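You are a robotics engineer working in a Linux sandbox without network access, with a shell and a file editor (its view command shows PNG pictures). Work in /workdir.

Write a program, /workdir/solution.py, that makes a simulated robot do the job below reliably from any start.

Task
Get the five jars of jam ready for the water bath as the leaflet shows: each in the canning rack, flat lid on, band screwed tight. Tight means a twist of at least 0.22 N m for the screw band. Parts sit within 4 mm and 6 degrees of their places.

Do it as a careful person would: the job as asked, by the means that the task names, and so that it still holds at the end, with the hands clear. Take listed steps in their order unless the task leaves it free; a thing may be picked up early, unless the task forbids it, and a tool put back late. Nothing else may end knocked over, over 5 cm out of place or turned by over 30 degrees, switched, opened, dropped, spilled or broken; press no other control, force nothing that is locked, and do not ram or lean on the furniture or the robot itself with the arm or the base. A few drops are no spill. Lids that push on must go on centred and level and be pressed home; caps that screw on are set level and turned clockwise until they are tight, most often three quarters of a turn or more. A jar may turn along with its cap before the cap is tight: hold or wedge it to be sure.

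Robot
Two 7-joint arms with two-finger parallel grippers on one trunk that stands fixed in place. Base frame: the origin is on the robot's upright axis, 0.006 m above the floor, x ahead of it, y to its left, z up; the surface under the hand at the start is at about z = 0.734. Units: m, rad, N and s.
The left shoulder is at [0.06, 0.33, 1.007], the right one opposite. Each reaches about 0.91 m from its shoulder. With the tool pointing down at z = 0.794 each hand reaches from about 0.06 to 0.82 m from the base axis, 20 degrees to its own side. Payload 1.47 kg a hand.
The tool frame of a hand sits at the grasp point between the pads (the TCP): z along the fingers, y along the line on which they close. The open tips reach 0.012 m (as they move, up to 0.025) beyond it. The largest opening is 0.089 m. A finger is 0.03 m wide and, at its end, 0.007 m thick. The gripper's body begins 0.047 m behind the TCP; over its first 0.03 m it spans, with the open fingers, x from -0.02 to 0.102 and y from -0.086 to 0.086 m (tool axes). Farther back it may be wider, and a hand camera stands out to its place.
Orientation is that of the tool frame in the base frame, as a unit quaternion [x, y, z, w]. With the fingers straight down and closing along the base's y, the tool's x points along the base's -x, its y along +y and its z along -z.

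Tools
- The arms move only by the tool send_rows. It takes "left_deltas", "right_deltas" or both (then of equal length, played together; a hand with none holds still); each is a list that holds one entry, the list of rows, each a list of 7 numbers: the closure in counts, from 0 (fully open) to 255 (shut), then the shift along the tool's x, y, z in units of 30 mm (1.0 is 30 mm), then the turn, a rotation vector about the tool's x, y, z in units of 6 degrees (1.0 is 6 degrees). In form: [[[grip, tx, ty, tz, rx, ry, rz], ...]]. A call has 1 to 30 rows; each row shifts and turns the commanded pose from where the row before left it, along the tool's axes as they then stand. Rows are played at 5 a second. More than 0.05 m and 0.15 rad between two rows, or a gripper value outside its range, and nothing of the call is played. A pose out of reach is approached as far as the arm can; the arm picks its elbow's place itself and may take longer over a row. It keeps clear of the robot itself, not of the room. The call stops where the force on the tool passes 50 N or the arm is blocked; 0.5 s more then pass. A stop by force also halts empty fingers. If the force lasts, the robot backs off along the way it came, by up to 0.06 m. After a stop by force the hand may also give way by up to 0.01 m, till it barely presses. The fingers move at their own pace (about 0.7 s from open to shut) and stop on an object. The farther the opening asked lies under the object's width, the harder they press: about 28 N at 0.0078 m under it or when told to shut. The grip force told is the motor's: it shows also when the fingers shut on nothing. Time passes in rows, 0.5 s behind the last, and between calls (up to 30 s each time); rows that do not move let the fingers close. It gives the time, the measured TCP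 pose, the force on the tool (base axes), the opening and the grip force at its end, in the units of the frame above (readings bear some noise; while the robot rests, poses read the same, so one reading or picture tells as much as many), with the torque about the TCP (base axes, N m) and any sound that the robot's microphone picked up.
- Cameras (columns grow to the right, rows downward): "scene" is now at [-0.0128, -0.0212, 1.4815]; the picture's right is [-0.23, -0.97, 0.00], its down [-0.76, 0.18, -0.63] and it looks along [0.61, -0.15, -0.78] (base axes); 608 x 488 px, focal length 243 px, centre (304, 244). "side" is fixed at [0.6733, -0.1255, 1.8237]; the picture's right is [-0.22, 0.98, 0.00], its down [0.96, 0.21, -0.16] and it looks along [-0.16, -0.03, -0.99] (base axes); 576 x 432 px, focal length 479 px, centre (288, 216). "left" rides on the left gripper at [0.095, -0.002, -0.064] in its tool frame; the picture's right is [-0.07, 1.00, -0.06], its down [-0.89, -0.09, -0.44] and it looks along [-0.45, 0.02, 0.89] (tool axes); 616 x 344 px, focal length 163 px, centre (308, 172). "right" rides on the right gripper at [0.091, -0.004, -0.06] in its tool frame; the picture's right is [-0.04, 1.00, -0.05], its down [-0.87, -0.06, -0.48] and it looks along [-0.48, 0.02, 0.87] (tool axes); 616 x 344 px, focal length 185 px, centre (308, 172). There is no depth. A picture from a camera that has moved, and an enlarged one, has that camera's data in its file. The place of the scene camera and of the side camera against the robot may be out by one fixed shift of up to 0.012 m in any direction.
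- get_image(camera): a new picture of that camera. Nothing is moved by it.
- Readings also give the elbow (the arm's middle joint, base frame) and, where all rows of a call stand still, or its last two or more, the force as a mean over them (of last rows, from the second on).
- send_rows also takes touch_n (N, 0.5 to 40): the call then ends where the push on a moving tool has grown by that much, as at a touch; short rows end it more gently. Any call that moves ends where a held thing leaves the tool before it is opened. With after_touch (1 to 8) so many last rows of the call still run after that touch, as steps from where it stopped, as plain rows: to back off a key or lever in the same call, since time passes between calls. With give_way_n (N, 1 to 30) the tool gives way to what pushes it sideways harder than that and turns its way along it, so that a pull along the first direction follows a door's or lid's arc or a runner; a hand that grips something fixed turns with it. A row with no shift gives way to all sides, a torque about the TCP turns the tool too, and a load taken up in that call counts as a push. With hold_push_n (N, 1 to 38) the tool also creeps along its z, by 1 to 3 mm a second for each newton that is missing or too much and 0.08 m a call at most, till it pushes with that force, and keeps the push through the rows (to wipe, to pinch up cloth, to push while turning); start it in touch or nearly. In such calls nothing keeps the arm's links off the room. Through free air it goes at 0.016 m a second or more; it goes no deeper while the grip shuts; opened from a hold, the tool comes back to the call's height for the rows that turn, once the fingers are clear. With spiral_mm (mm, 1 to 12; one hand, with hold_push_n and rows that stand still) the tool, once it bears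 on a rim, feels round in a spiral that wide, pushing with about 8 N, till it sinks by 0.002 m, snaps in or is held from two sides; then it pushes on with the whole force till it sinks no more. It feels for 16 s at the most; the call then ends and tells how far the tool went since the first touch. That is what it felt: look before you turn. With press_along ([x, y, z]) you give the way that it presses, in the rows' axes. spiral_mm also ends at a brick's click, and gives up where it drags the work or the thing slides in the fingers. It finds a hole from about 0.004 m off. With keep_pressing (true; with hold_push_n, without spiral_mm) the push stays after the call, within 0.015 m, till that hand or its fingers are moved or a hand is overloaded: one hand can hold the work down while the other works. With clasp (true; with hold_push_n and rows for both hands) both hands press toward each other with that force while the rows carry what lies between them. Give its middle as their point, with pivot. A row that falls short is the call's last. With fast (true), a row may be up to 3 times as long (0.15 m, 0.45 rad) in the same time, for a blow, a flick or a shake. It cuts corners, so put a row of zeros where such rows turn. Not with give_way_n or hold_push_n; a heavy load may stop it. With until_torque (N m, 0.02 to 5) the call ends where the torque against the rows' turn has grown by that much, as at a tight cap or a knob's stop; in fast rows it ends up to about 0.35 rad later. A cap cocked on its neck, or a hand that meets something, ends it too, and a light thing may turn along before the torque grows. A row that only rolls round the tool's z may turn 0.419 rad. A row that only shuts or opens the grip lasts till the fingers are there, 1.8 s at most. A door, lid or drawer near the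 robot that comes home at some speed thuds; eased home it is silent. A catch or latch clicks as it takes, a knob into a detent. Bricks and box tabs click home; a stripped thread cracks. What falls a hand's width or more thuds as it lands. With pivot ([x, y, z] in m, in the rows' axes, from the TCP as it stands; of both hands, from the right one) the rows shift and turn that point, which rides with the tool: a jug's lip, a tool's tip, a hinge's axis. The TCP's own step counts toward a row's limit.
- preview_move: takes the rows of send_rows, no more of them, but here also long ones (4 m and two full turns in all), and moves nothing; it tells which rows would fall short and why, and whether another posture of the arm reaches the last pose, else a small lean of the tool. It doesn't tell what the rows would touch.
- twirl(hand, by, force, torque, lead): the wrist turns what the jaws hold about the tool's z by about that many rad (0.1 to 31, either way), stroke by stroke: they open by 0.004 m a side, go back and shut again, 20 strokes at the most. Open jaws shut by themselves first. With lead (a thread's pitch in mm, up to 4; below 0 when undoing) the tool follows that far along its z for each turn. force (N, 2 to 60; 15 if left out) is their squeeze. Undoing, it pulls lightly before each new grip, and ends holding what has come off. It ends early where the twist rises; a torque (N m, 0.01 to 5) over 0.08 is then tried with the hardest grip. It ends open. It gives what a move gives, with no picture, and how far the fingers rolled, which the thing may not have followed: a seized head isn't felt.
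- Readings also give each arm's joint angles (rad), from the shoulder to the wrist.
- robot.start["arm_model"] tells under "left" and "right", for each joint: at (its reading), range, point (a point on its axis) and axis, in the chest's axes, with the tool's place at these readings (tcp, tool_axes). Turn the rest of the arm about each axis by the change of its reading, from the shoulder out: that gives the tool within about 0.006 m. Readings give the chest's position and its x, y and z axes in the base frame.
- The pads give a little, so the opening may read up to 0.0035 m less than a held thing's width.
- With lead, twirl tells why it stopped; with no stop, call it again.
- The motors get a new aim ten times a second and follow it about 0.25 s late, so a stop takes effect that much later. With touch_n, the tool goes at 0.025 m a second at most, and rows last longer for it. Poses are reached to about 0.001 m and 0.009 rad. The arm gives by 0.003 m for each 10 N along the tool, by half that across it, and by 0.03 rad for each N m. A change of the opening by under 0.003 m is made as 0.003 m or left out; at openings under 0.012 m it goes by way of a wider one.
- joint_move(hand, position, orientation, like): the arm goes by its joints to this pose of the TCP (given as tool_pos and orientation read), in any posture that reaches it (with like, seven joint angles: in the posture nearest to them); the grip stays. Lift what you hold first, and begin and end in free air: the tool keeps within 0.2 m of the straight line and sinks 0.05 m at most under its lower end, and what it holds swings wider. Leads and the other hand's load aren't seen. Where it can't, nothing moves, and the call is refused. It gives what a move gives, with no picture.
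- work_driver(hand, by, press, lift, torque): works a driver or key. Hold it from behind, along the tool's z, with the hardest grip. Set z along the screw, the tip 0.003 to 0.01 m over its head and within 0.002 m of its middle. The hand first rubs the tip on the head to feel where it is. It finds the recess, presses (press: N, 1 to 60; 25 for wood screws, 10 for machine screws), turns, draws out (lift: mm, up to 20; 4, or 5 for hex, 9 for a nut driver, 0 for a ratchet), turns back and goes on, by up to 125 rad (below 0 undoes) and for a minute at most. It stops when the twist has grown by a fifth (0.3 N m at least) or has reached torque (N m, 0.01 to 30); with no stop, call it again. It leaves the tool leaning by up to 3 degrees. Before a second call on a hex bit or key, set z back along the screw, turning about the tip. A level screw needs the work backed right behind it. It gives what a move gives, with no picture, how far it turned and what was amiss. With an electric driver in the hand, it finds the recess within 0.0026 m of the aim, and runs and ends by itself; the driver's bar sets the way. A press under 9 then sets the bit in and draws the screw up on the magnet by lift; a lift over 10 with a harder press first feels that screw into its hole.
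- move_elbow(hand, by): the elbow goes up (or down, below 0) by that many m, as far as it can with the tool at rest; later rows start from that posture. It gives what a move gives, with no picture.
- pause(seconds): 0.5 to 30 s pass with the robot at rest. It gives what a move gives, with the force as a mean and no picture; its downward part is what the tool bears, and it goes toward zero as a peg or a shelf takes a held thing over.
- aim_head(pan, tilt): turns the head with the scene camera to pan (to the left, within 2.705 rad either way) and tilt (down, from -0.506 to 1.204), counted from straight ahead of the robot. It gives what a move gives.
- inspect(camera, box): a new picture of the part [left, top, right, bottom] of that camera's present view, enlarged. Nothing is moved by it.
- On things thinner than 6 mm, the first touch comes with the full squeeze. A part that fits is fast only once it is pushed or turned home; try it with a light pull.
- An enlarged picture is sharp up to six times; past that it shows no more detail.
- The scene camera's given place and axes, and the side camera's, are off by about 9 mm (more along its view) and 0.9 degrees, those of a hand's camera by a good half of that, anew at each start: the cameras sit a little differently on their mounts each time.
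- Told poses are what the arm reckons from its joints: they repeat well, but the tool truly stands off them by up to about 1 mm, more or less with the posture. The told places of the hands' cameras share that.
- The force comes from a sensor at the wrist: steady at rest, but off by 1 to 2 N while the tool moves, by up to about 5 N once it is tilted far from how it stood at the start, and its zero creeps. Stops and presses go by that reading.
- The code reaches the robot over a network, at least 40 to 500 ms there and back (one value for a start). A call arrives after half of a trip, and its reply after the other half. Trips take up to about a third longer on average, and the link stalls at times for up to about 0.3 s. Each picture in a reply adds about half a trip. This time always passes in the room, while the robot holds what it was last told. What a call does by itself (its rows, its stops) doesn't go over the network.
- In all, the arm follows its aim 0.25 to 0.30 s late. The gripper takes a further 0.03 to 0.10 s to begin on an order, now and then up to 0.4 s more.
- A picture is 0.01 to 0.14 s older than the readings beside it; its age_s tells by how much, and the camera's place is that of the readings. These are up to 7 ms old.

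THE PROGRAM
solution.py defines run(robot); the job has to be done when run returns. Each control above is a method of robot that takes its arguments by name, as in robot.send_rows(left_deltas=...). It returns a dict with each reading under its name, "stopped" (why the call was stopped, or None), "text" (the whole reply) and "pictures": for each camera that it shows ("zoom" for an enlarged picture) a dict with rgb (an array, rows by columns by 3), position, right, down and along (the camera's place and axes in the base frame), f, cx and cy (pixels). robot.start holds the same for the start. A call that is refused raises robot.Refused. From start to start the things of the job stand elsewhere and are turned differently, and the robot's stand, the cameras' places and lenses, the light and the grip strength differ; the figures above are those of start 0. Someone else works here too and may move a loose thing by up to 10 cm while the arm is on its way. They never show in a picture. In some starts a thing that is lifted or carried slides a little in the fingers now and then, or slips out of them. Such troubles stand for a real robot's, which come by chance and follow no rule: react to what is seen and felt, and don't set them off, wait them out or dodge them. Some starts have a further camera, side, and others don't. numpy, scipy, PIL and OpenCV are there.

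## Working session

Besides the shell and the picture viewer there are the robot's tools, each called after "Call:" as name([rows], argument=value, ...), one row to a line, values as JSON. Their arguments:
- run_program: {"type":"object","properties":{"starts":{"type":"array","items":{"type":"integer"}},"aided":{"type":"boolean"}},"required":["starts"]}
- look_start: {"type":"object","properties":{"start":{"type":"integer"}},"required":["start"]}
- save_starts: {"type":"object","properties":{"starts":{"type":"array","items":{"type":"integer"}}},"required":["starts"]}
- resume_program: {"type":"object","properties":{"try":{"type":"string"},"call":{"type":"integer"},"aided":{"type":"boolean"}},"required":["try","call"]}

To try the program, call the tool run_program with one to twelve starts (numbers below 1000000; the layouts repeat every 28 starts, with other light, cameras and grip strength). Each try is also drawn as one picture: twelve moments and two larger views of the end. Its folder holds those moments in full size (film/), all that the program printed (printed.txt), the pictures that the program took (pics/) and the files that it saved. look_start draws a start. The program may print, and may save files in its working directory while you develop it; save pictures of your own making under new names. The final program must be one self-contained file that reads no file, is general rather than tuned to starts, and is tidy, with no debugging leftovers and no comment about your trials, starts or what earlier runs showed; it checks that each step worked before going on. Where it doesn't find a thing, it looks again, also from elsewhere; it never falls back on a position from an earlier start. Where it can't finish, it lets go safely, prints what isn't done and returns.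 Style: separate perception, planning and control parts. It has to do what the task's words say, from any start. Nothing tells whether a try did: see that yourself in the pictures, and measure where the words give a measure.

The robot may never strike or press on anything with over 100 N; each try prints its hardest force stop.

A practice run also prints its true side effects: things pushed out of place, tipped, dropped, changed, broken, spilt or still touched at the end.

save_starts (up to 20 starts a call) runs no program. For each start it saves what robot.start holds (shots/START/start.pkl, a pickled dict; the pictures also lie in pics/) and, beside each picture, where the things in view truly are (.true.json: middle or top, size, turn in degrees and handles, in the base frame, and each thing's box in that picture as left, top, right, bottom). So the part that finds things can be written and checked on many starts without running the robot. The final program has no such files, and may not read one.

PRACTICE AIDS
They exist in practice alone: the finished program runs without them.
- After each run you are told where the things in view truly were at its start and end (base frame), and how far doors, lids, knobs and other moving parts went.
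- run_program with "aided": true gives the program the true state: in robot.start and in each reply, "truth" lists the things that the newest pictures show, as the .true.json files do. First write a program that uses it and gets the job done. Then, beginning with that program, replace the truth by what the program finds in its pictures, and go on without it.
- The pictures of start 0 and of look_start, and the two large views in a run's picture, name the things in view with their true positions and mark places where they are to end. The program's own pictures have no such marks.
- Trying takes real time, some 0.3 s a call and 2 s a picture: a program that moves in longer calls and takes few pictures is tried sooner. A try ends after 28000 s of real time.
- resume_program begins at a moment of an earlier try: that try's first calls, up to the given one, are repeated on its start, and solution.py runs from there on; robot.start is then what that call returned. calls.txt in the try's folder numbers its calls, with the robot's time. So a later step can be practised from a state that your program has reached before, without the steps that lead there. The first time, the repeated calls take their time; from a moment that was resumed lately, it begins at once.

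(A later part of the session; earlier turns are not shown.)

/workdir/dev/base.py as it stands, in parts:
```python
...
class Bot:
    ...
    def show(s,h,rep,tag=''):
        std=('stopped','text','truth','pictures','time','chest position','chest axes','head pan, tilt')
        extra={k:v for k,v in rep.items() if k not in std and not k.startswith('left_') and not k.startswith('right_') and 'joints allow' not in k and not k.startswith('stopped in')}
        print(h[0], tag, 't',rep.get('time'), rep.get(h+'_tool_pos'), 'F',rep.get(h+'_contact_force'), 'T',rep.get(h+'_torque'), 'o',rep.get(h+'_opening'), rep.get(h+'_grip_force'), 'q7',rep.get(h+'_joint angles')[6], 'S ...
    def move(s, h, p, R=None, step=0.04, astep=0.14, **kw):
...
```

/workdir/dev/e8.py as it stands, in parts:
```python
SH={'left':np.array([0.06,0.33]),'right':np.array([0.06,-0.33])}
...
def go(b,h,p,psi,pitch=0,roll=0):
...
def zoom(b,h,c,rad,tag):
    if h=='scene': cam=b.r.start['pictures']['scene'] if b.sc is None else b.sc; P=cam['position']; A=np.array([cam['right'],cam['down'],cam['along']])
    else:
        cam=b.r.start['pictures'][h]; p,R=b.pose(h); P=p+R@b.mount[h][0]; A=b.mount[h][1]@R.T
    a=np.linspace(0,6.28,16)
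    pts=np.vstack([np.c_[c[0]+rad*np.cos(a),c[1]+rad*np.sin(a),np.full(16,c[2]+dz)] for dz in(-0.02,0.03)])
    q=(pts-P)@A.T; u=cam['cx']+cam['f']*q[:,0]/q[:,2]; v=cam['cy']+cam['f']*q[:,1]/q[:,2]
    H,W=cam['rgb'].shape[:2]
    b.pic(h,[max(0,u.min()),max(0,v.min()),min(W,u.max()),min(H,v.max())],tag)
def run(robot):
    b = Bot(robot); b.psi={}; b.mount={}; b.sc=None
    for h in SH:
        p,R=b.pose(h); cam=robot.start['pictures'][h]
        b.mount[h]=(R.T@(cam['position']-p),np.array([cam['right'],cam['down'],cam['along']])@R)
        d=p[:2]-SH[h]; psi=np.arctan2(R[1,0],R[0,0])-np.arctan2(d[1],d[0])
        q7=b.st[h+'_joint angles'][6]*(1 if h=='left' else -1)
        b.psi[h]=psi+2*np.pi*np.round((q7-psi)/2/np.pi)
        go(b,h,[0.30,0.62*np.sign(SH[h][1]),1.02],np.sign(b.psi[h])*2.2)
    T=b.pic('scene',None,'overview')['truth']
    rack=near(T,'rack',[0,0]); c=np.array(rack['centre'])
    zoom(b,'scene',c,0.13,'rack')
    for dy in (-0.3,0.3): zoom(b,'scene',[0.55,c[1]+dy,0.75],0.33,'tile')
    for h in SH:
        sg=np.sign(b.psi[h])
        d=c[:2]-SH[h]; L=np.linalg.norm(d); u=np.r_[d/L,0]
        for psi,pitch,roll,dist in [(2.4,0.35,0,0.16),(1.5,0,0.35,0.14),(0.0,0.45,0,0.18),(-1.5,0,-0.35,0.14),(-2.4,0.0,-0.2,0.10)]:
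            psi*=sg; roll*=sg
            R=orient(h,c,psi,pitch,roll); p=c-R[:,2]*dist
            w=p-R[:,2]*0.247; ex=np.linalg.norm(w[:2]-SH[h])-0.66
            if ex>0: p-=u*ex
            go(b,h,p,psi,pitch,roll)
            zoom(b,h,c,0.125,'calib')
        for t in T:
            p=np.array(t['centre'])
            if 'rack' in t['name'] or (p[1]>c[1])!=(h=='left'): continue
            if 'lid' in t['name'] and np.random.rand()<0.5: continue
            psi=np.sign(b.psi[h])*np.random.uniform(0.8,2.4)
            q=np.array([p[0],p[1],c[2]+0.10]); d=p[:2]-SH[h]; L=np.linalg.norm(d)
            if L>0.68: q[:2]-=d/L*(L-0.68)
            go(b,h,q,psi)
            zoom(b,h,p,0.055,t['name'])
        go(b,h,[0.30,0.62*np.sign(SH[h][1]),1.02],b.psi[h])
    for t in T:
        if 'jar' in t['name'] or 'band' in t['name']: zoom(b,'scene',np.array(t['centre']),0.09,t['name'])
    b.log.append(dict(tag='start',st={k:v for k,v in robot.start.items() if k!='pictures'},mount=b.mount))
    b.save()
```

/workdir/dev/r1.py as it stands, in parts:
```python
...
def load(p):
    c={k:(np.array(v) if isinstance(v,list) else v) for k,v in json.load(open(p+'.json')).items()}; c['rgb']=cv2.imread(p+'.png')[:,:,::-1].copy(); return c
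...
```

View /workdir/pics/m.png

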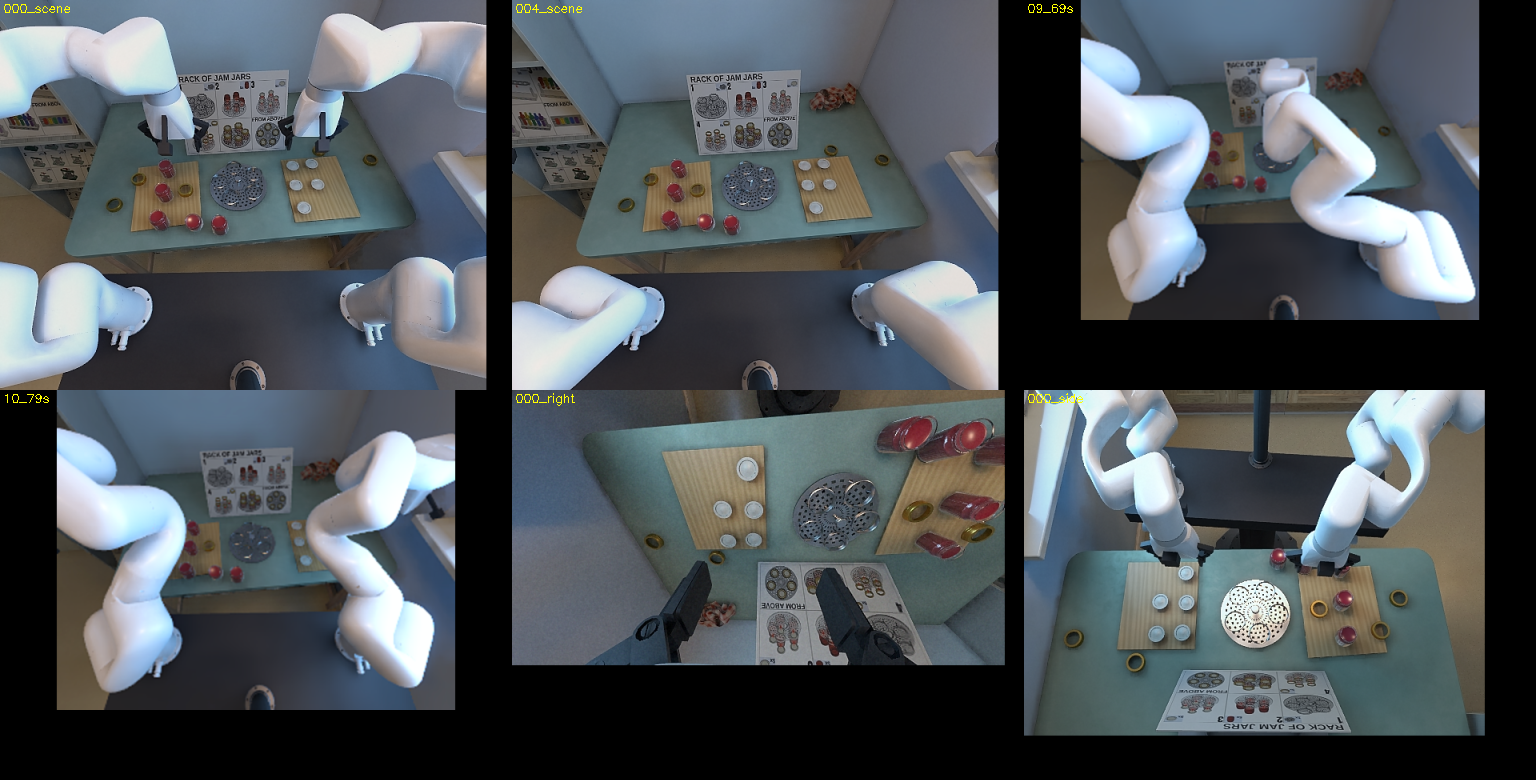

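```bash
cd /workdir; mkdir -p src
sed -i 's/\[0.30,0.62\*np.sign(SH\[h\]\[1\]),1.02\]/[0.33,0.38*np.sign(SH[h][1]),1.12]/' dev/e8.py
python3 - <<'EOF'
s=open('dev/e8.py').read()
blk="""    for t in T:
        if 'jar' in t['name'] or 'band' in t['name']: zoom(b,'scene',np.array(t['centre']),0.09,t['name'])
"""
s=s.replace(blk,'').replace("    for h in SH:\n        sg=",blk+"    for h in SH:\n        sg=")
s=s.replace("            go(b,h,q,psi)\n","            if abs(p[1]-c[1])>0.4: psi=-np.sign(SH[h][1])*abs(psi)\n            go(b,h,q,psi)\n")
open('dev/e8.py','w').write(s)
EOF
cat dev/base.py dev/e8.py > solution.py; sed -i 's/^        print(h\[0\], tag/        if rep["stopped"] or extra: print(h[0], tag/' solution.py
```

```text
(no output)
```

Call:
run_program(starts=[31,39,43,41], aided=true)

```text
start 31: the program ran to its end; ended at 83 s after 64 calls; force stops 0; side effects: none; picture: runs/013_start31/film.png
truly, at the start (base frame, m): canning rack middle [0.623, -0.067, 0.765], turned -96.0 degrees; canning jar middle [0.526, 0.189, 0.778], turned -126.0 degrees; flat lid middle [0.693, -0.304, 0.76], turned -126.0 degrees; canning jar middle [0.736, 0.195, 0.776], turned -110.0 degrees; flat lid middle [0.676, -0.4, 0.76], turned -133.0 degrees; canning jar middle [0.6, 0.23, 0.778], turned -17.0 degrees; flat lid middle [0.607, -0.295, 0.76], turned 94.0 degrees; canning jar middle [0.397, 0.183, 0.771], turned -71.0 degrees; flat lid middle [0.585, -0.373, 0.76], turned -134.0 degrees; canning jar middle [0.517, 0.118, 0.778], turned 63.0 degrees; flat lid middle [0.517, -0.273, 0.76], turned -83.0 degrees; screw band middle [0.466, 0.415, 0.746], turned -129.0 degrees; screw band middle [0.421, 0.313, 0.746], turned -165.0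 degrees; screw band middle [0.577, 0.338, 0.754], turned -126.0 degrees; screw band middle [0.423, -0.352, 0.746], turned 141.0 degrees; screw band middle [0.457, -0.159, 0.746], turned -15.0 degrees
truly, at the end (base frame, m): canning rack middle [0.623, -0.067, 0.765], turned -96.0 degrees; canning jar middle [0.526, 0.189, 0.778], turned -126.0 degrees; flat lid middle [0.693, -0.304, 0.76], turned -126.0 degrees; canning jar middle [0.736, 0.195, 0.776], turned -110.0 degrees; flat lid middle [0.676, -0.4, 0.76], turned -133.0 degrees; canning jar middle [0.6, 0.23, 0.778], turned -17.0 degrees; flat lid middle [0.607, -0.295, 0.76], turned 94.0 degrees; canning jar middle [0.397, 0.183, 0.771], turned -71.0 degrees; flat lid middle [0.585, -0.373, 0.76], turned -134.0 degrees; canning jar middle [0.517, 0.118, 0.778], turned 63.0 degrees; flat lid middle [0.517, -0.273, 0.76], turned -83.0 degrees; screw band middle [0.466, 0.415, 0.746], turned -129.0 degrees; screw band middle [0.421, 0.313, 0.746], turned -165.0 degrees; screw band middle [0.577, 0.338, 0.754], turned -126.0 degrees; screw band middle [0.423, -0.352, 0.746], turned 141.0 degrees; screw band middle [0.457, -0.159, 0.746], turned -15.0 degrees

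start 39: the program ran to its end; ended at 79 s after 60 calls; force stops 0; side effects: none; picture: runs/013_start39/film.png
truly, at the start (base frame, m): canning rack middle [0.624, 0.038, 0.775], turned -94.0 degrees; canning jar middle [0.728, 0.339, 0.785], turned -132.0 degrees; flat lid middle [0.692, -0.175, 0.769], turned -71.0 degrees; canning jar middle [0.457, 0.023, 0.781], turned -63.0 degrees; flat lid middle [0.702, -0.257, 0.769], turned -82.0 degrees; canning jar middle [0.575, 0.343, 0.789], turned -62.0 degrees; flat lid middle [0.604, -0.181, 0.769], turned -74.0 degrees; canning jar middle [0.496, 0.197, 0.785], turned -96.0 degrees; flat lid middle [0.612, -0.27, 0.769], turned 96.0 degrees; canning jar middle [0.412, 0.142, 0.781], turned -54.0 degrees; flat lid middle [0.518, -0.179, 0.769], turned -126.0 degrees; screw band middle [0.617, 0.211, 0.758], turned -145.0 degrees; screw band middle [0.424, 0.313, 0.759], turned -31.0 degrees; screw band middle [0.648, 0.482, 0.762], turned -100.0 degrees; screw band middle [0.629, -0.414, 0.759], turned -72.0 degrees; screw band middle [0.486, -0.275, 0.763], turned -174.0 degrees
truly, at the end (base frame, m): canning rack middle [0.624, 0.038, 0.775], turned -94.0 degrees; canning jar middle [0.728, 0.339, 0.785], turned -132.0 degrees; flat lid middle [0.692, -0.175, 0.769], turned -71.0 degrees; canning jar middle [0.457, 0.023, 0.781], turned -63.0 degrees; flat lid middle [0.702, -0.257, 0.769], turned -82.0 degrees; canning jar middle [0.575, 0.343, 0.789], turned -62.0 degrees; flat lid middle [0.604, -0.181, 0.769], turned -74.0 degrees; canning jar middle [0.496, 0.197, 0.785], turned -96.0 degrees; flat lid middle [0.612, -0.27, 0.769], turned 96.0 degrees; canning jar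 middle [0.412, 0.142, 0.781], turned -54.0 degrees; flat lid middle [0.518, -0.179, 0.769], turned -126.0 degrees; screw band middle [0.617, 0.211, 0.758], turned -145.0 degrees; screw band middle [0.424, 0.313, 0.759], turned -31.0 degrees; screw band middle [0.648, 0.482, 0.762], turned -100.0 degrees; screw band middle [0.629, -0.414, 0.759], turned -72.0 degrees; screw band middle [0.486, -0.275, 0.763], turned -174.0 degrees

start 43: the program ran to its end; ended at 90 s after 62 calls; force stops 0; side effects: none; picture: runs/013_start43/film.png
truly, at the start (base frame, m): canning rack middle [0.63, 0.044, 0.776], turned -97.0 degrees; canning jar middle [0.777, 0.384, 0.787], turned -25.0 degrees; flat lid middle [0.674, -0.171, 0.769], turned -69.0 degrees; canning jar middle [0.595, 0.226, 0.786], turned 126.0 degrees; flat lid middle [0.679, -0.262, 0.769], turned -86.0 degrees; canning jar middle [0.617, 0.398, 0.79], turned 157.0 degrees; flat lid middle [0.572, -0.179, 0.769], turned -81.0 degrees; canning jar middle [0.458, 0.12, 0.782], turned -117.0 degrees; flat lid middle [0.584, -0.261, 0.769], turned 97.0 degrees; canning jar middle [0.535, 0.246, 0.79], turned 35.0 degrees; flat lid middle [0.478, -0.179, 0.769], turned -83.0 degrees; screw band middle [0.608, 0.522, 0.763], turned 37.0 degrees; screw band middle [0.46, 0.403, 0.763], turned 156.0 degrees; screw band middle [0.697, 0.307, 0.763], turned 21.0 degrees; screw band middle [0.431, -0.322, 0.76], turned 113.0 degrees; screw band middle [0.459, -0.036, 0.755], turned 49.0 degrees
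truly, at the end (base frame, m): canning rack middle [0.63, 0.044, 0.776], turned -97.0 degrees; canning jar middle [0.777, 0.384, 0.787], turned -25.0 degrees; flat lid middle [0.674, -0.171, 0.769], turned -69.0 degrees; canning jar middle [0.595, 0.226, 0.786], turned 126.0 degrees; flat lid middle [0.679, -0.262, 0.769], turned -86.0 degrees; canning jar middle [0.617, 0.398, 0.79], turned 157.0 degrees; flat lid middle [0.572, -0.179, 0.769], turned -81.0 degrees; canning jar middle [0.458, 0.12, 0.782], turned -117.0 degrees; flat lid middle [0.584, -0.261, 0.769], turned 97.0 degrees; canning jar middle [0.535, 0.246, 0.79], turned 35.0 degrees; flat lid middle [0.478, -0.179, 0.769], turned -83.0 degrees; screw band middle [0.608, 0.522, 0.763], turned 37.0 degrees; screw band middle [0.46, 0.403, 0.763], turned 156.0 degrees; screw band middle [0.697, 0.307, 0.763], turned 21.0 degrees; screw band middle [0.431, -0.322, 0.76], turned 113.0 degrees; screw band middle [0.459, -0.036, 0.755], turned 49.0 degrees

start 41: the program ran to its end; ended at 90 s after 60 calls; force stops 0; side effects: none; picture: runs/013_start41/film.png
truly, at the start (base frame, m): canning rack middle [0.596, -0.177, 0.765], turned -109.0 degrees; canning jar middle [0.705, 0.14, 0.779], turned -120.0 degrees; flat lid middle [0.64, -0.409, 0.761], turned 72.0 degrees; canning jar middle [0.704, 0.205, 0.779], turned 72.0 degrees; flat lid middle [0.627, -0.492, 0.761], turned 74.0 degrees; canning jar middle [0.616, 0.127, 0.779], turned 151.0 degrees; flat lid middle [0.536, -0.398, 0.761], turned 89.0 degrees; canning jar middle [0.688, 0.057, 0.779], turned 129.0 degrees; flat lid middle [0.528, -0.481, 0.761], turned -102.0 degrees; canning jar middle [0.43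, -0.173, 0.771], turned 86.0 degrees; flat lid middle [0.435, -0.385, 0.761], turned -72.0 degrees; screw band middle [0.606, 0.224, 0.755], turned 64.0 degrees; screw band middle [0.491, 0.3, 0.747], turned 68.0 degrees; screw band middle [0.441, 0.0, 0.747], turned -58.0 degrees; screw band middle [0.408, -0.254, 0.747], turned 140.0 degrees; screw band middle [0.405, -0.467, 0.755], turned 100.0 degrees
truly, at the end (base frame, m): canning rack middle [0.596, -0.177, 0.765], turned -109.0 degrees; canning jar middle [0.705, 0.14, 0.779], turned -120.0 degrees; flat lid middle [0.64, -0.409, 0.761], turned 72.0 degrees; canning jar middle [0.704, 0.205, 0.779], turned 72.0 degrees; flat lid middle [0.627, -0.492, 0.761], turned 74.0 degrees; canning jar middle [0.616, 0.127, 0.779], turned 151.0 degrees; flat lid middle [0.536, -0.398, 0.761], turned 89.0 degrees; canning jar middle [0.688, 0.057, 0.779], turned 129.0 degrees; flat lid middle [0.528, -0.481, 0.761], turned -102.0 degrees; canning jar middle [0.43, -0.173, 0.771], turned 86.0 degrees; flat lid middle [0.435, -0.385, 0.761], turned -72.0 degrees; screw band middle [0.606, 0.224, 0.755], turned 64.0 degrees; screw band middle [0.491, 0.3, 0.747], turned 68.0 degrees; screw band middle [0.441, 0.0, 0.747], turned -58.0 degrees; screw band middle [0.408, -0.254, 0.747], turned 140.0 degrees; screw band middle [0.405, -0.467, 0.755], turned 100.0 degrees
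```

```bash
cd /workdir; cat > dev/show.py <<'EOF'
import pickle,sys,glob,cv2,numpy as np
ims=[]
for f in sorted(glob.glob('runs/01[23]_*/log.pkl')):
    L=pickle.load(open(f,'rb'))
    for tag in ('canning jar','screw band'):
        ls=[l for l in L if l['tag']==tag and l['cam']!='scene']
        for l in ls[1:4:2]: ims.append(cv2.resize(l['pic']['rgb'][:,100:516],None,fx=0.62,fy=0.62,interpolation=cv2.INTER_AREA))
ims=ims[:24]
cv2.imwrite('pics/m.png',np.vstack([np.hstack(ims[i:i+6]) for i in range(0,24,6)])[:,:,::-1])
EOF
python3 dev/show.py
```

```text
(no output)
```

View /workdir/pics/m.png

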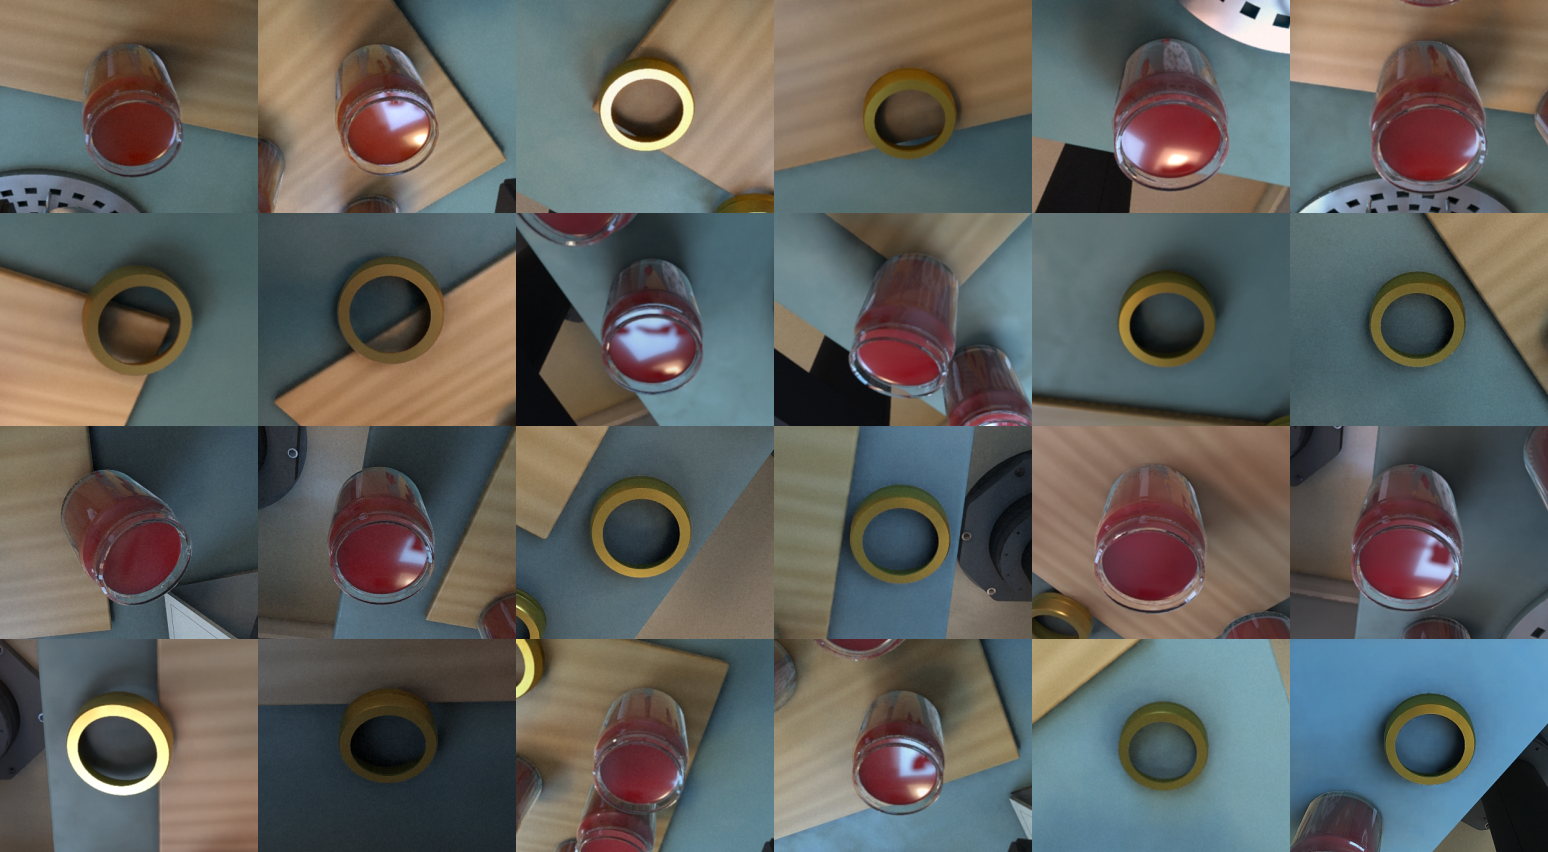

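```bash
cd /workdir; cat > src/0_common.py <<'EOF'
"""Get five jars of jam ready for the water bath.

The steps follow the leaflet: every jar into a ring of the rack, a flat lid on
every jar, then a band screwed tight on every jar. For the final twist one hand
holds the lid down, so that the jar cannot turn along, while the other turns.

Parts of the file: geometry, perception, planning, control, the job.
"""
from dataclasses import dataclass, field, replace

import cv2
import numpy as np
from scipy import ndimage
from scipy.optimize import least_squares, minimize
from scipy.spatial import cKDTree
from scipy.spatial.transform import Rotation

# =============================================================================
# Geometry
# =============================================================================

HANDS = ("left", "right")
SIDE = {"left": 1.0, "right": -1.0}
OTHER = {"left": "right", "right": "left"}
UP = np.array([0.0, 0.0, 1.0])
COUNT = 5

# Shapes of the kit in m. All share one scale factor, measured on the rack.
PLATE_RADIUS = 0.1085
PLATE_THICKNESS = 0.007
HOLE_RADII = 0.0231 + 0.01385 * np.arange(6)
HOLES_PER_CIRCLE = 30
HOLE_PHASE = np.radians(-2.5)
RING_CIRCLE = 0.0688
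RING_RADIUS = 0.032
RING_HEIGHT = 0.029
KNOB_RADIUS = 0.011
KNOB_HEIGHT = 0.045
BOARD_THICKNESS = 0.008
PEG_HEIGHT = 0.0115
RADIUS = {"jar": 0.027, "lid": 0.0245, "band": 0.0276}
HEIGHT = {"jar": 0.064, "lid": 0.004, "band": 0.0146}


def unit(vector):
    return np.asarray(vector, float) / max(np.linalg.norm(vector), 1e-12)


def wrap(angle):
    return (angle + np.pi) % (2 * np.pi) - np.pi


def azimuth(vector):
    return np.arctan2(vector[1], vector[0])


def heading(angle):
    """Level unit vectors for one or more azimuths."""
    return np.stack([np.cos(angle), np.sin(angle), np.zeros_like(angle)], -1)


def turn(rotvec):
    return cv2.Rodrigues(np.asarray(rotvec, float))[0]


def rotvec(matrix):
    return Rotation.from_matrix(matrix).as_rotvec()


def tilt_to(axis):
    """The shortest rotation that takes the vertical to the axis."""
    normal = np.cross(UP, axis)
    angle = np.arctan2(np.linalg.norm(normal), axis[2])
    return turn(unit(normal if normal.any() else [1.0, 0.0, 0.0]) * angle)


def level_distance(a, b):
    return float(np.hypot(a[0] - b[0], a[1] - b[1]))


@dataclass
class Pose:
    """A frame: its origin p and its axes as the columns of R."""
    p: np.ndarray
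    R: np.ndarray

    def __matmul__(self, other):
        return Pose(self.p + self.R @ other.p, self.R @ other.R)

    def inverse(self):
        return Pose(-self.R.T @ self.p, self.R.T)

    def apply(self, points):
        return np.asarray(points) @ self.R.T + self.p

    def shifted(self, shift):
        return Pose(self.p + shift, self.R)

    def swung(self, centre, angle):
        """This frame turned about the vertical through the centre."""
        R = turn(UP * angle)
        return Pose(centre + R @ (self.p - centre), R @ self.R)


@dataclass(eq=False)
class Part:
    """A jar, lid or band: the middle of its top and its axis (foot to top)."""
    kind: str
    top: np.ndarray
    axis: np.ndarray
    scale: float
    score: float = 0.0

    @property
    def radius(self):
        return RADIUS[self.kind] * self.scale

    @property
    def height(self):
        return HEIGHT[self.kind] * self.scale

    @property
    def middle(self):
        return self.top - self.axis * self.height / 2

    @property
    def tilt(self):
        return float(np.arccos(np.clip(self.axis[2], -1.0, 1.0)))

    def moved(self, pose):
        return replace(self, top=pose.apply(self.top), axis=pose.R @ self.axis)


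@dataclass
class Rack:
    """The rack: the middle of its plate's top and the azimuth of ring 0."""
    centre: np.ndarray
    yaw: float
    scale: float

    @property
    def table(self):
        return self.centre[2] - PLATE_THICKNESS * self.scale

    def seat(self, ring):
        """The point of the plate under the middle of a ring."""
        return self.centre + RING_CIRCLE * self.scale * heading(self.yaw + 2 * np.pi * ring / COUNT)

    def holes(self):
        steps = np.arange(HOLES_PER_CIRCLE) + 0.5 * np.arange(len(HOLE_RADII))[:, None]
        ways = heading(self.yaw + HOLE_PHASE + 2 * np.pi * steps / HOLES_PER_CIRCLE)
        return self.centre + self.scale * (HOLE_RADII[:, None, None] * ways).reshape(-1, 3)

EOF
cat > src/1_views.py <<'EOF'

# =============================================================================
# Perception: pictures
# =============================================================================

@dataclass
class View:
    """A picture with its camera: the pose's axes are right, down and along."""
    camera: str
    rgb: np.ndarray
    pose: Pose
    f: float
    centre: np.ndarray

    @classmethod
    def of(cls, camera, picture):
        axes = np.array([picture["right"], picture["down"], picture["along"]], float).T
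        pose = Pose(np.array(picture["position"], float), Rotation.from_matrix(axes).as_matrix())
        centre = np.array([picture["cx"], picture["cy"]], float) - 0.5
        return cls(camera, np.ascontiguousarray(picture["rgb"]), pose, float(picture["f"]), centre)

    @property
    def size(self):
        return np.array(self.rgb.shape[1::-1])

    def corrected(self, error):
        """This view with a mounting error (shift and turn in camera axes) taken out."""
        return replace(self, pose=self.pose @ Pose(error[:3], turn(error[3:])))

    def project(self, points):
        local = (np.asarray(points) - self.pose.p) @ self.pose.R
        return self.centre + self.f * local[..., :2] / np.maximum(local[..., 2:], 1e-3)

    def shows(self, pixels, border=2):
        return ((pixels >= border) & (pixels < self.size - 1 - border)).all(-1)

    def on_plane(self, pixels, z):
        local = (np.asarray(pixels, float) - self.centre) / self.f
        rays = local @ self.pose.R[:, :2].T + self.pose.R[:, 2]
        return self.pose.p + rays * (z - self.pose.p[2]) / np.minimum(rays[..., 2:], -1e-3)

    def pixel_size(self, point):
        return float((point - self.pose.p) @ self.pose.R[:, 2]) / self.f


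class Grid:
    """A raster over the table: rows run along x, columns along y."""

    def __init__(self, centre, half, step):
        self.low = np.asarray(centre[:2], float) - half
        self.step = step
        self.shape = tuple(np.broadcast_to(np.round(2 * np.asarray(half) / step), 2).astype(int) + 1)

    def place(self, cells, z=0.0):
        xy = self.low + np.asarray(cells) * self.step
        return np.concatenate([xy, np.full(xy.shape[:-1] + (1,), z)], -1)

    def points(self, z=0.0):
        return self.place(np.stack(np.indices(self.shape), -1), z)

    def cells(self, points):
        cells = np.round((np.asarray(points)[..., :2] - self.low) / self.step).astype(int)
        cells = np.clip(cells, 0, np.array(self.shape) - 1)
        return cells[..., 0], cells[..., 1]

    def picture(self, view, z):
        """The plane at height z as if seen from above."""
        return sample(view.rgb, view.project(self.points(z)))


def sample(image, pixels):
    """The image at an array of pixel positions (rows by columns by 2)."""
    return cv2.remap(image, np.ascontiguousarray(pixels, np.float32), None, cv2.INTER_LINEAR)


def log_colour(rgb):
    return np.log(rgb.astype(np.float32) + 12.0)


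def disc(radius):
    return cv2.getStructuringElement(cv2.MORPH_ELLIPSE, (2 * int(round(radius)) + 1,) * 2)


def peaks(score, spacing, count, least):
    """Cells of the highest maxima that lie at least the spacing apart."""
    score, found = np.array(score, np.float32), []
    while len(found) < count and score.max() > least:
        row, column = np.unravel_index(score.argmax(), score.shape)
        found.append((row, column))
        cv2.circle(score, (int(column), int(row)), int(spacing), float(least) - 1.0, -1)
    return found


# =============================================================================
# Perception: the rack, which also serves to calibrate the cameras
# =============================================================================

def dark_spots(picture, step):
    grey = cv2.GaussianBlur(log_colour(picture).mean(2), (0, 0), 0.7)
    return cv2.morphologyEx(grey, cv2.MORPH_BLACKHAT, disc(0.006 / step))


def rack_candidates(view, z):
    """Places within reach where small dark spots crowd as the plate's holes do."""
    grid = Grid((0.55, 0.0), np.array([0.35, 0.5]), 0.002)
    spots = (dark_spots(grid.picture(view, z), grid.step) > 0.25).astype(np.float32)
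    crowd = cv2.GaussianBlur(spots, (0, 0), 0.04 / grid.step)
    places = [grid.place(cell, z) for cell in peaks(crowd, 0.12 / grid.step, 5, 0.03)]
    return sorted(places, key=lambda place: level_distance(place, view.pose.p))


def hole_pixels(view, centre):
    """Pixel positions of all hole-like spots round the rack's supposed centre."""
    grid = Grid(centre, 0.15, 0.0006)
    spots = dark_spots(grid.picture(view, centre[2]), grid.step)
    mask = (spots > 0.35) & (spots > 0.5 * cv2.dilate(spots, disc(5)))
    _, _, stats, middles = cv2.connectedComponentsWithStats(mask.astype(np.uint8))
    area = stats[:, cv2.CC_STAT_AREA] * grid.step ** 2
    span = stats[:, [cv2.CC_STAT_WIDTH, cv2.CC_STAT_HEIGHT]].max(1) * grid.step
    keep = (area > 5e-6) & (span < 0.0145) & (area > 0.2 * span ** 2)
    return view.project(grid.place(middles[keep, ::-1], centre[2]))


def match_pattern(view, pixels, centre, scales, reach):
    """The rack whose holes best fit the spots; its yaw is known up to one hole."""
    spots = view.on_plane(pixels, centre[2])
    spots = (spots[:, 0] + 1j * spots[:, 1]).astype(np.complex64)
    pitch = HOLE_RADII[1] - HOLE_RADII[0]
    best = (0.0, Rack(centre, 0.0, 1.0))
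    for half, step in ((reach, 0.0015), (0.0015, 0.0003)):
        places = Grid(best[1].centre, half, step).points(centre[2]).reshape(-1, 3)
        offsets = spots - (places[:, :1] + 1j * places[:, 1:2]).astype(np.complex64)
        radii, phases = np.abs(offsets), np.exp(1j * HOLES_PER_CIRCLE * np.angle(offsets))
        for scale in scales:
            circles = (radii / scale - HOLE_RADII[0]) / pitch
            inside = (circles > -0.5) & (circles < len(HOLE_RADII) - 0.5)
            votes = (phases * (inside * np.cos(np.pi * circles) ** 3)).sum(1)
            top = np.abs(votes).argmax()
            if abs(votes[top]) > best[0]:
                yaw = np.angle(votes[top]) / HOLES_PER_CIRCLE - HOLE_PHASE
                best = (abs(votes[top]), Rack(places[top], float(yaw), float(scale)))
    return best[1]


def nearest_yaw(yaw, near, period):
    return near + (yaw - near + period / 2) % period - period / 2


@dataclass
class Sighting:
    """Holes of the plate in one view: their numbers and their pixel positions."""
    view: View
    holes: np.ndarray
    pixels: np.ndarray
    rack: Rack

    def misfit(self, rack, view):
        return (view.on_plane(self.pixels, rack.centre[2]) - rack.holes()[self.holes])[:, :2]


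def sight_rack(view, guess, scales=(1.0,), reach=0.02):
    """Tell the plate's holes apart in a view; None if the pattern isn't there."""
    pixels = hole_pixels(view, guess.centre)
    if len(pixels) < 15:
        return None
    rack = match_pattern(view, pixels, guess.centre, guess.scale * np.asarray(scales), reach)
    rack.yaw = nearest_yaw(rack.yaw, guess.yaw, 2 * np.pi / HOLES_PER_CIRCLE)
    model = rack.holes()[:, :2]
    spots = np.c_[view.on_plane(pixels, rack.centre[2])[:, :2], np.ones(len(pixels))]
    tree, warp = cKDTree(model), np.eye(3)[:, :2]
    for limit in (0.0025, 0.0015, 0.0009, 0.0007):
        distance, holes = tree.query(spots @ warp)
        good = distance < limit
        if good.sum() < max(15, 0.2 * len(pixels)):
            return None
        warp = np.linalg.lstsq(spots[good], model[holes[good]], rcond=None)[0]
    return Sighting(view, holes[good], pixels[good], rack)


def calibrate(sightings, guess):
    """Solve for the rack and for each camera's mounting error together."""
    cameras = sorted({sighting.view.camera for sighting in sightings})
    spread = [np.repeat([0.012, 0.012] if camera == "scene" else [0.005, 0.008], 3) for camera in cameras]
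    spread = np.concatenate(spread + [np.repeat([0.0004, 0.0012], 3)] * len(sightings))

    def unpack(x):
        rack = Rack(guess.centre + 0.01 * x[:3], guess.yaw + 0.01 * x[3], guess.scale + 0.01 * x[4])
        errors = (x[5:] * spread).reshape(-1, 6)
        return rack, dict(zip(cameras, errors)), errors[len(cameras):]

    def residuals(x):
        rack, mounts, plays = unpack(x)
        misfits = [s.misfit(rack, s.view.corrected(mounts[s.view.camera] + play)).ravel() / 0.0005
                   for s, play in zip(sightings, plays)]
        return np.concatenate(misfits + [x[5:]])

    return unpack(least_squares(residuals, np.zeros(5 + len(spread)), method="lm", xtol=1e-4).x)[:2]


def find_rings(views, rack):
    """The rack turned by whole holes so that its rings lie on edges in the views."""
    angles = np.linspace(0, 2 * np.pi, 90, endpoint=False)
    step = 2 * np.pi / HOLES_PER_CIRCLE
    choices = [replace(rack, yaw=rack.yaw + step * k) for k in range(-3, 3)]
    scores = np.zeros(len(choices))
    for view in views:
        grey = cv2.GaussianBlur(log_colour(view.rgb).mean(2), (0, 0), 0.7)
        for k, choice in enumerate(choices):
            radii = RING_RADIUS * rack.scale + np.linspace(-0.002, 0.001, 7)
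            for ring in range(COUNT):
                middle = choice.seat(ring) + UP * RING_HEIGHT * rack.scale
                across = sample(grey, view.project(middle + radii[:, None, None] * heading(angles)))
                scores[k] += np.minimum(np.ptp(across, axis=0), 0.25).mean()
    return choices[scores.argmax()], scores

EOF
cat > dev/lib.py <<'EOF'
import glob,pickle,time,sys
src=''.join(open(f).read() for f in sorted(glob.glob('/workdir/src/*.py')))
open('/workdir/dev/sol.py','w').write(src)
sys.path.insert(0,'/workdir/dev')
from sol import *
import sol
np.set_printoptions(precision=2,suppress=True,linewidth=200)
def montage(ims,cols,name='m'):
    H=max(i.shape[0] for i in ims); W=max(i.shape[1] for i in ims); out=[]
    for i in ims:
        o=np.zeros((H,W,3),np.uint8); o[:i.shape[0],:i.shape[1]]=i if i.ndim==3 else i[...,None]; out.append(o)
    while len(out)%cols: out.append(np.zeros_like(out[0]))
    cv2.imwrite(f'/workdir/pics/{name}.png',np.vstack([np.hstack(out[i:i+cols]) for i in range(0,len(out),cols)])[:,:,::-1])
EOF
cat > dev/t_rack.py <<'EOF'
from lib import *
out={}
for f in sorted(glob.glob('runs/01[23]_*/log.pkl')):
    L=pickle.load(open(f,'rb')); t0=time.time()
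    T=[t for t in L[0]['truth'] if 'rack' in t['name']][0]
    V=lambda l:View.of(l['cam'],l['pic'])
    c=rack_candidates(V(L[0]),0.747)
    s0=sight_rack(V(L[1]),Rack(c[0],0,1.0),np.arange(0.86,1.2,0.02),0.04)
    S=[s0]+[sight_rack(V(l),s0.rack,np.arange(0.9,1.11,0.02),0.045) for l in L if l['tag']=='calib']
    print(f,len(c),(c[0]-T['centre'])[:2]*1000,[len(s.holes) if s else None for s in S],'t %.1f'%(time.time()-t0))
    S=[s for s in S if s]
    rack,m=calibrate(S,s0.rack)
    print('  rms',np.array([s.misfit(rack,s.view.corrected(m[s.view.camera])).std(0).mean()*1000 for s in S]),'off',np.array([np.linalg.norm(s.misfit(rack,s.view.corrected(m[s.view.camera])).mean(0))*1000 for s in S]))
    rack,sc=find_rings([s.view.corrected(m[s.view.camera]) for s in S],rack)
    print('  err',(rack.centre[:2]-T['centre'][:2])*1000,'plate z',round((rack.centre[2]-T['foot_top_z'][0])*1000,1),'yaw',round(np.degrees(rack.yaw)-90-T['yaw'],2),'dia',round(T['size'][0]/rack.scale,4),'s',round(rack.scale,3),sc,'t %.1f'%(time.time()-t0))
    print('  ',{k:v*1000 for k,v in m.items()})
    out[f]=(rack,m)
pickle.dump(out,open('dev/cal.pkl','wb'))
EOF
python3 dev/t_rack.py
```

```text
Traceback (most recent call last):
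  File "/workdir/dev/t_rack.py", line 9, in <module>
    S=[s0]+[sight_rack(V(l),s0.rack,np.arange(0.9,1.11,0.02),0.045) for l in L if l['tag']=='calib']
                            ^^^^^^^
AttributeError: 'NoneType' object has no attribute 'rack'
```

```bash
cd /workdir; cat > dev/t.py <<'EOF'
from lib import *
ims=[]
for f in sorted(glob.glob('runs/01[23]_*/log.pkl')):
    L=pickle.load(open(f,'rb'))
    T=[t for t in L[0]['truth'] if 'rack' in t['name']][0]
    V=lambda l:View.of(l['cam'],l['pic'])
    c=rack_candidates(V(L[0]),0.747)
    print(T['centre'],c)
    g=Grid((0.58,0),np.array([0.42,0.8]),0.002)
    im=g.picture(V(L[0]),0.747)
    ims.append(im[::-1,::-1])
montage(ims[:6],2)
EOF
python3 dev/t.py
```

```text
[0.596, -0.201, 0.76] [array([ 0.32, -0.5 ,  0.75]), array([0.73, 0.5 , 0.75]), array([ 0.9 , -0.09,  0.75]), array([ 0.9 , -0.38,  0.75]), array([0.87, 0.5 , 0.75])]
[0.576, -0.107, 0.773] [array([ 0.52, -0.11,  0.75]), array([ 0.61, -0.03,  0.75]), array([ 0.78, -0.27,  0.75]), array([0.9 , 0.01, 0.75]), array([ 0.9 , -0.29,  0.75])]
[0.488, 0.021, 0.761] [array([0.44, 0.01, 0.75]), array([0.78, 0.03, 0.75]), array([0.76, 0.18, 0.75]), array([ 0.78, -0.1 ,  0.75]), array([ 0.9 , -0.12,  0.75])]
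[0.623, -0.067, 0.765] [array([0.43, 0.31, 0.75]), array([ 0.42, -0.36,  0.75]), array([ 0.55, -0.03,  0.75]), array([0.9 , 0.02, 0.75]), array([ 0.88, -0.25,  0.75])]
[0.624, 0.038, 0.775] [array([ 0.6 , -0.02,  0.75]), array([ 0.9 , -0.1 ,  0.75])]
[0.596, -0.177, 0.765] [array([ 0.57, -0.14,  0.75]), array([ 0.9 , -0.11,  0.75]), array([0.77, 0.5 , 0.75]), array([ 0.9 , -0.23,  0.75]), array([ 0.9 , -0.37,  0.75])]
[0.63, 0.044, 0.776] [array([ 0.46, -0.33,  0.75]), array([0.6 , 0.02, 0.75]), array([0.59, 0.14, 0.75]), array([ 0.7 , -0.04,  0.75]), array([0.7 , 0.08, 0.75])]
```

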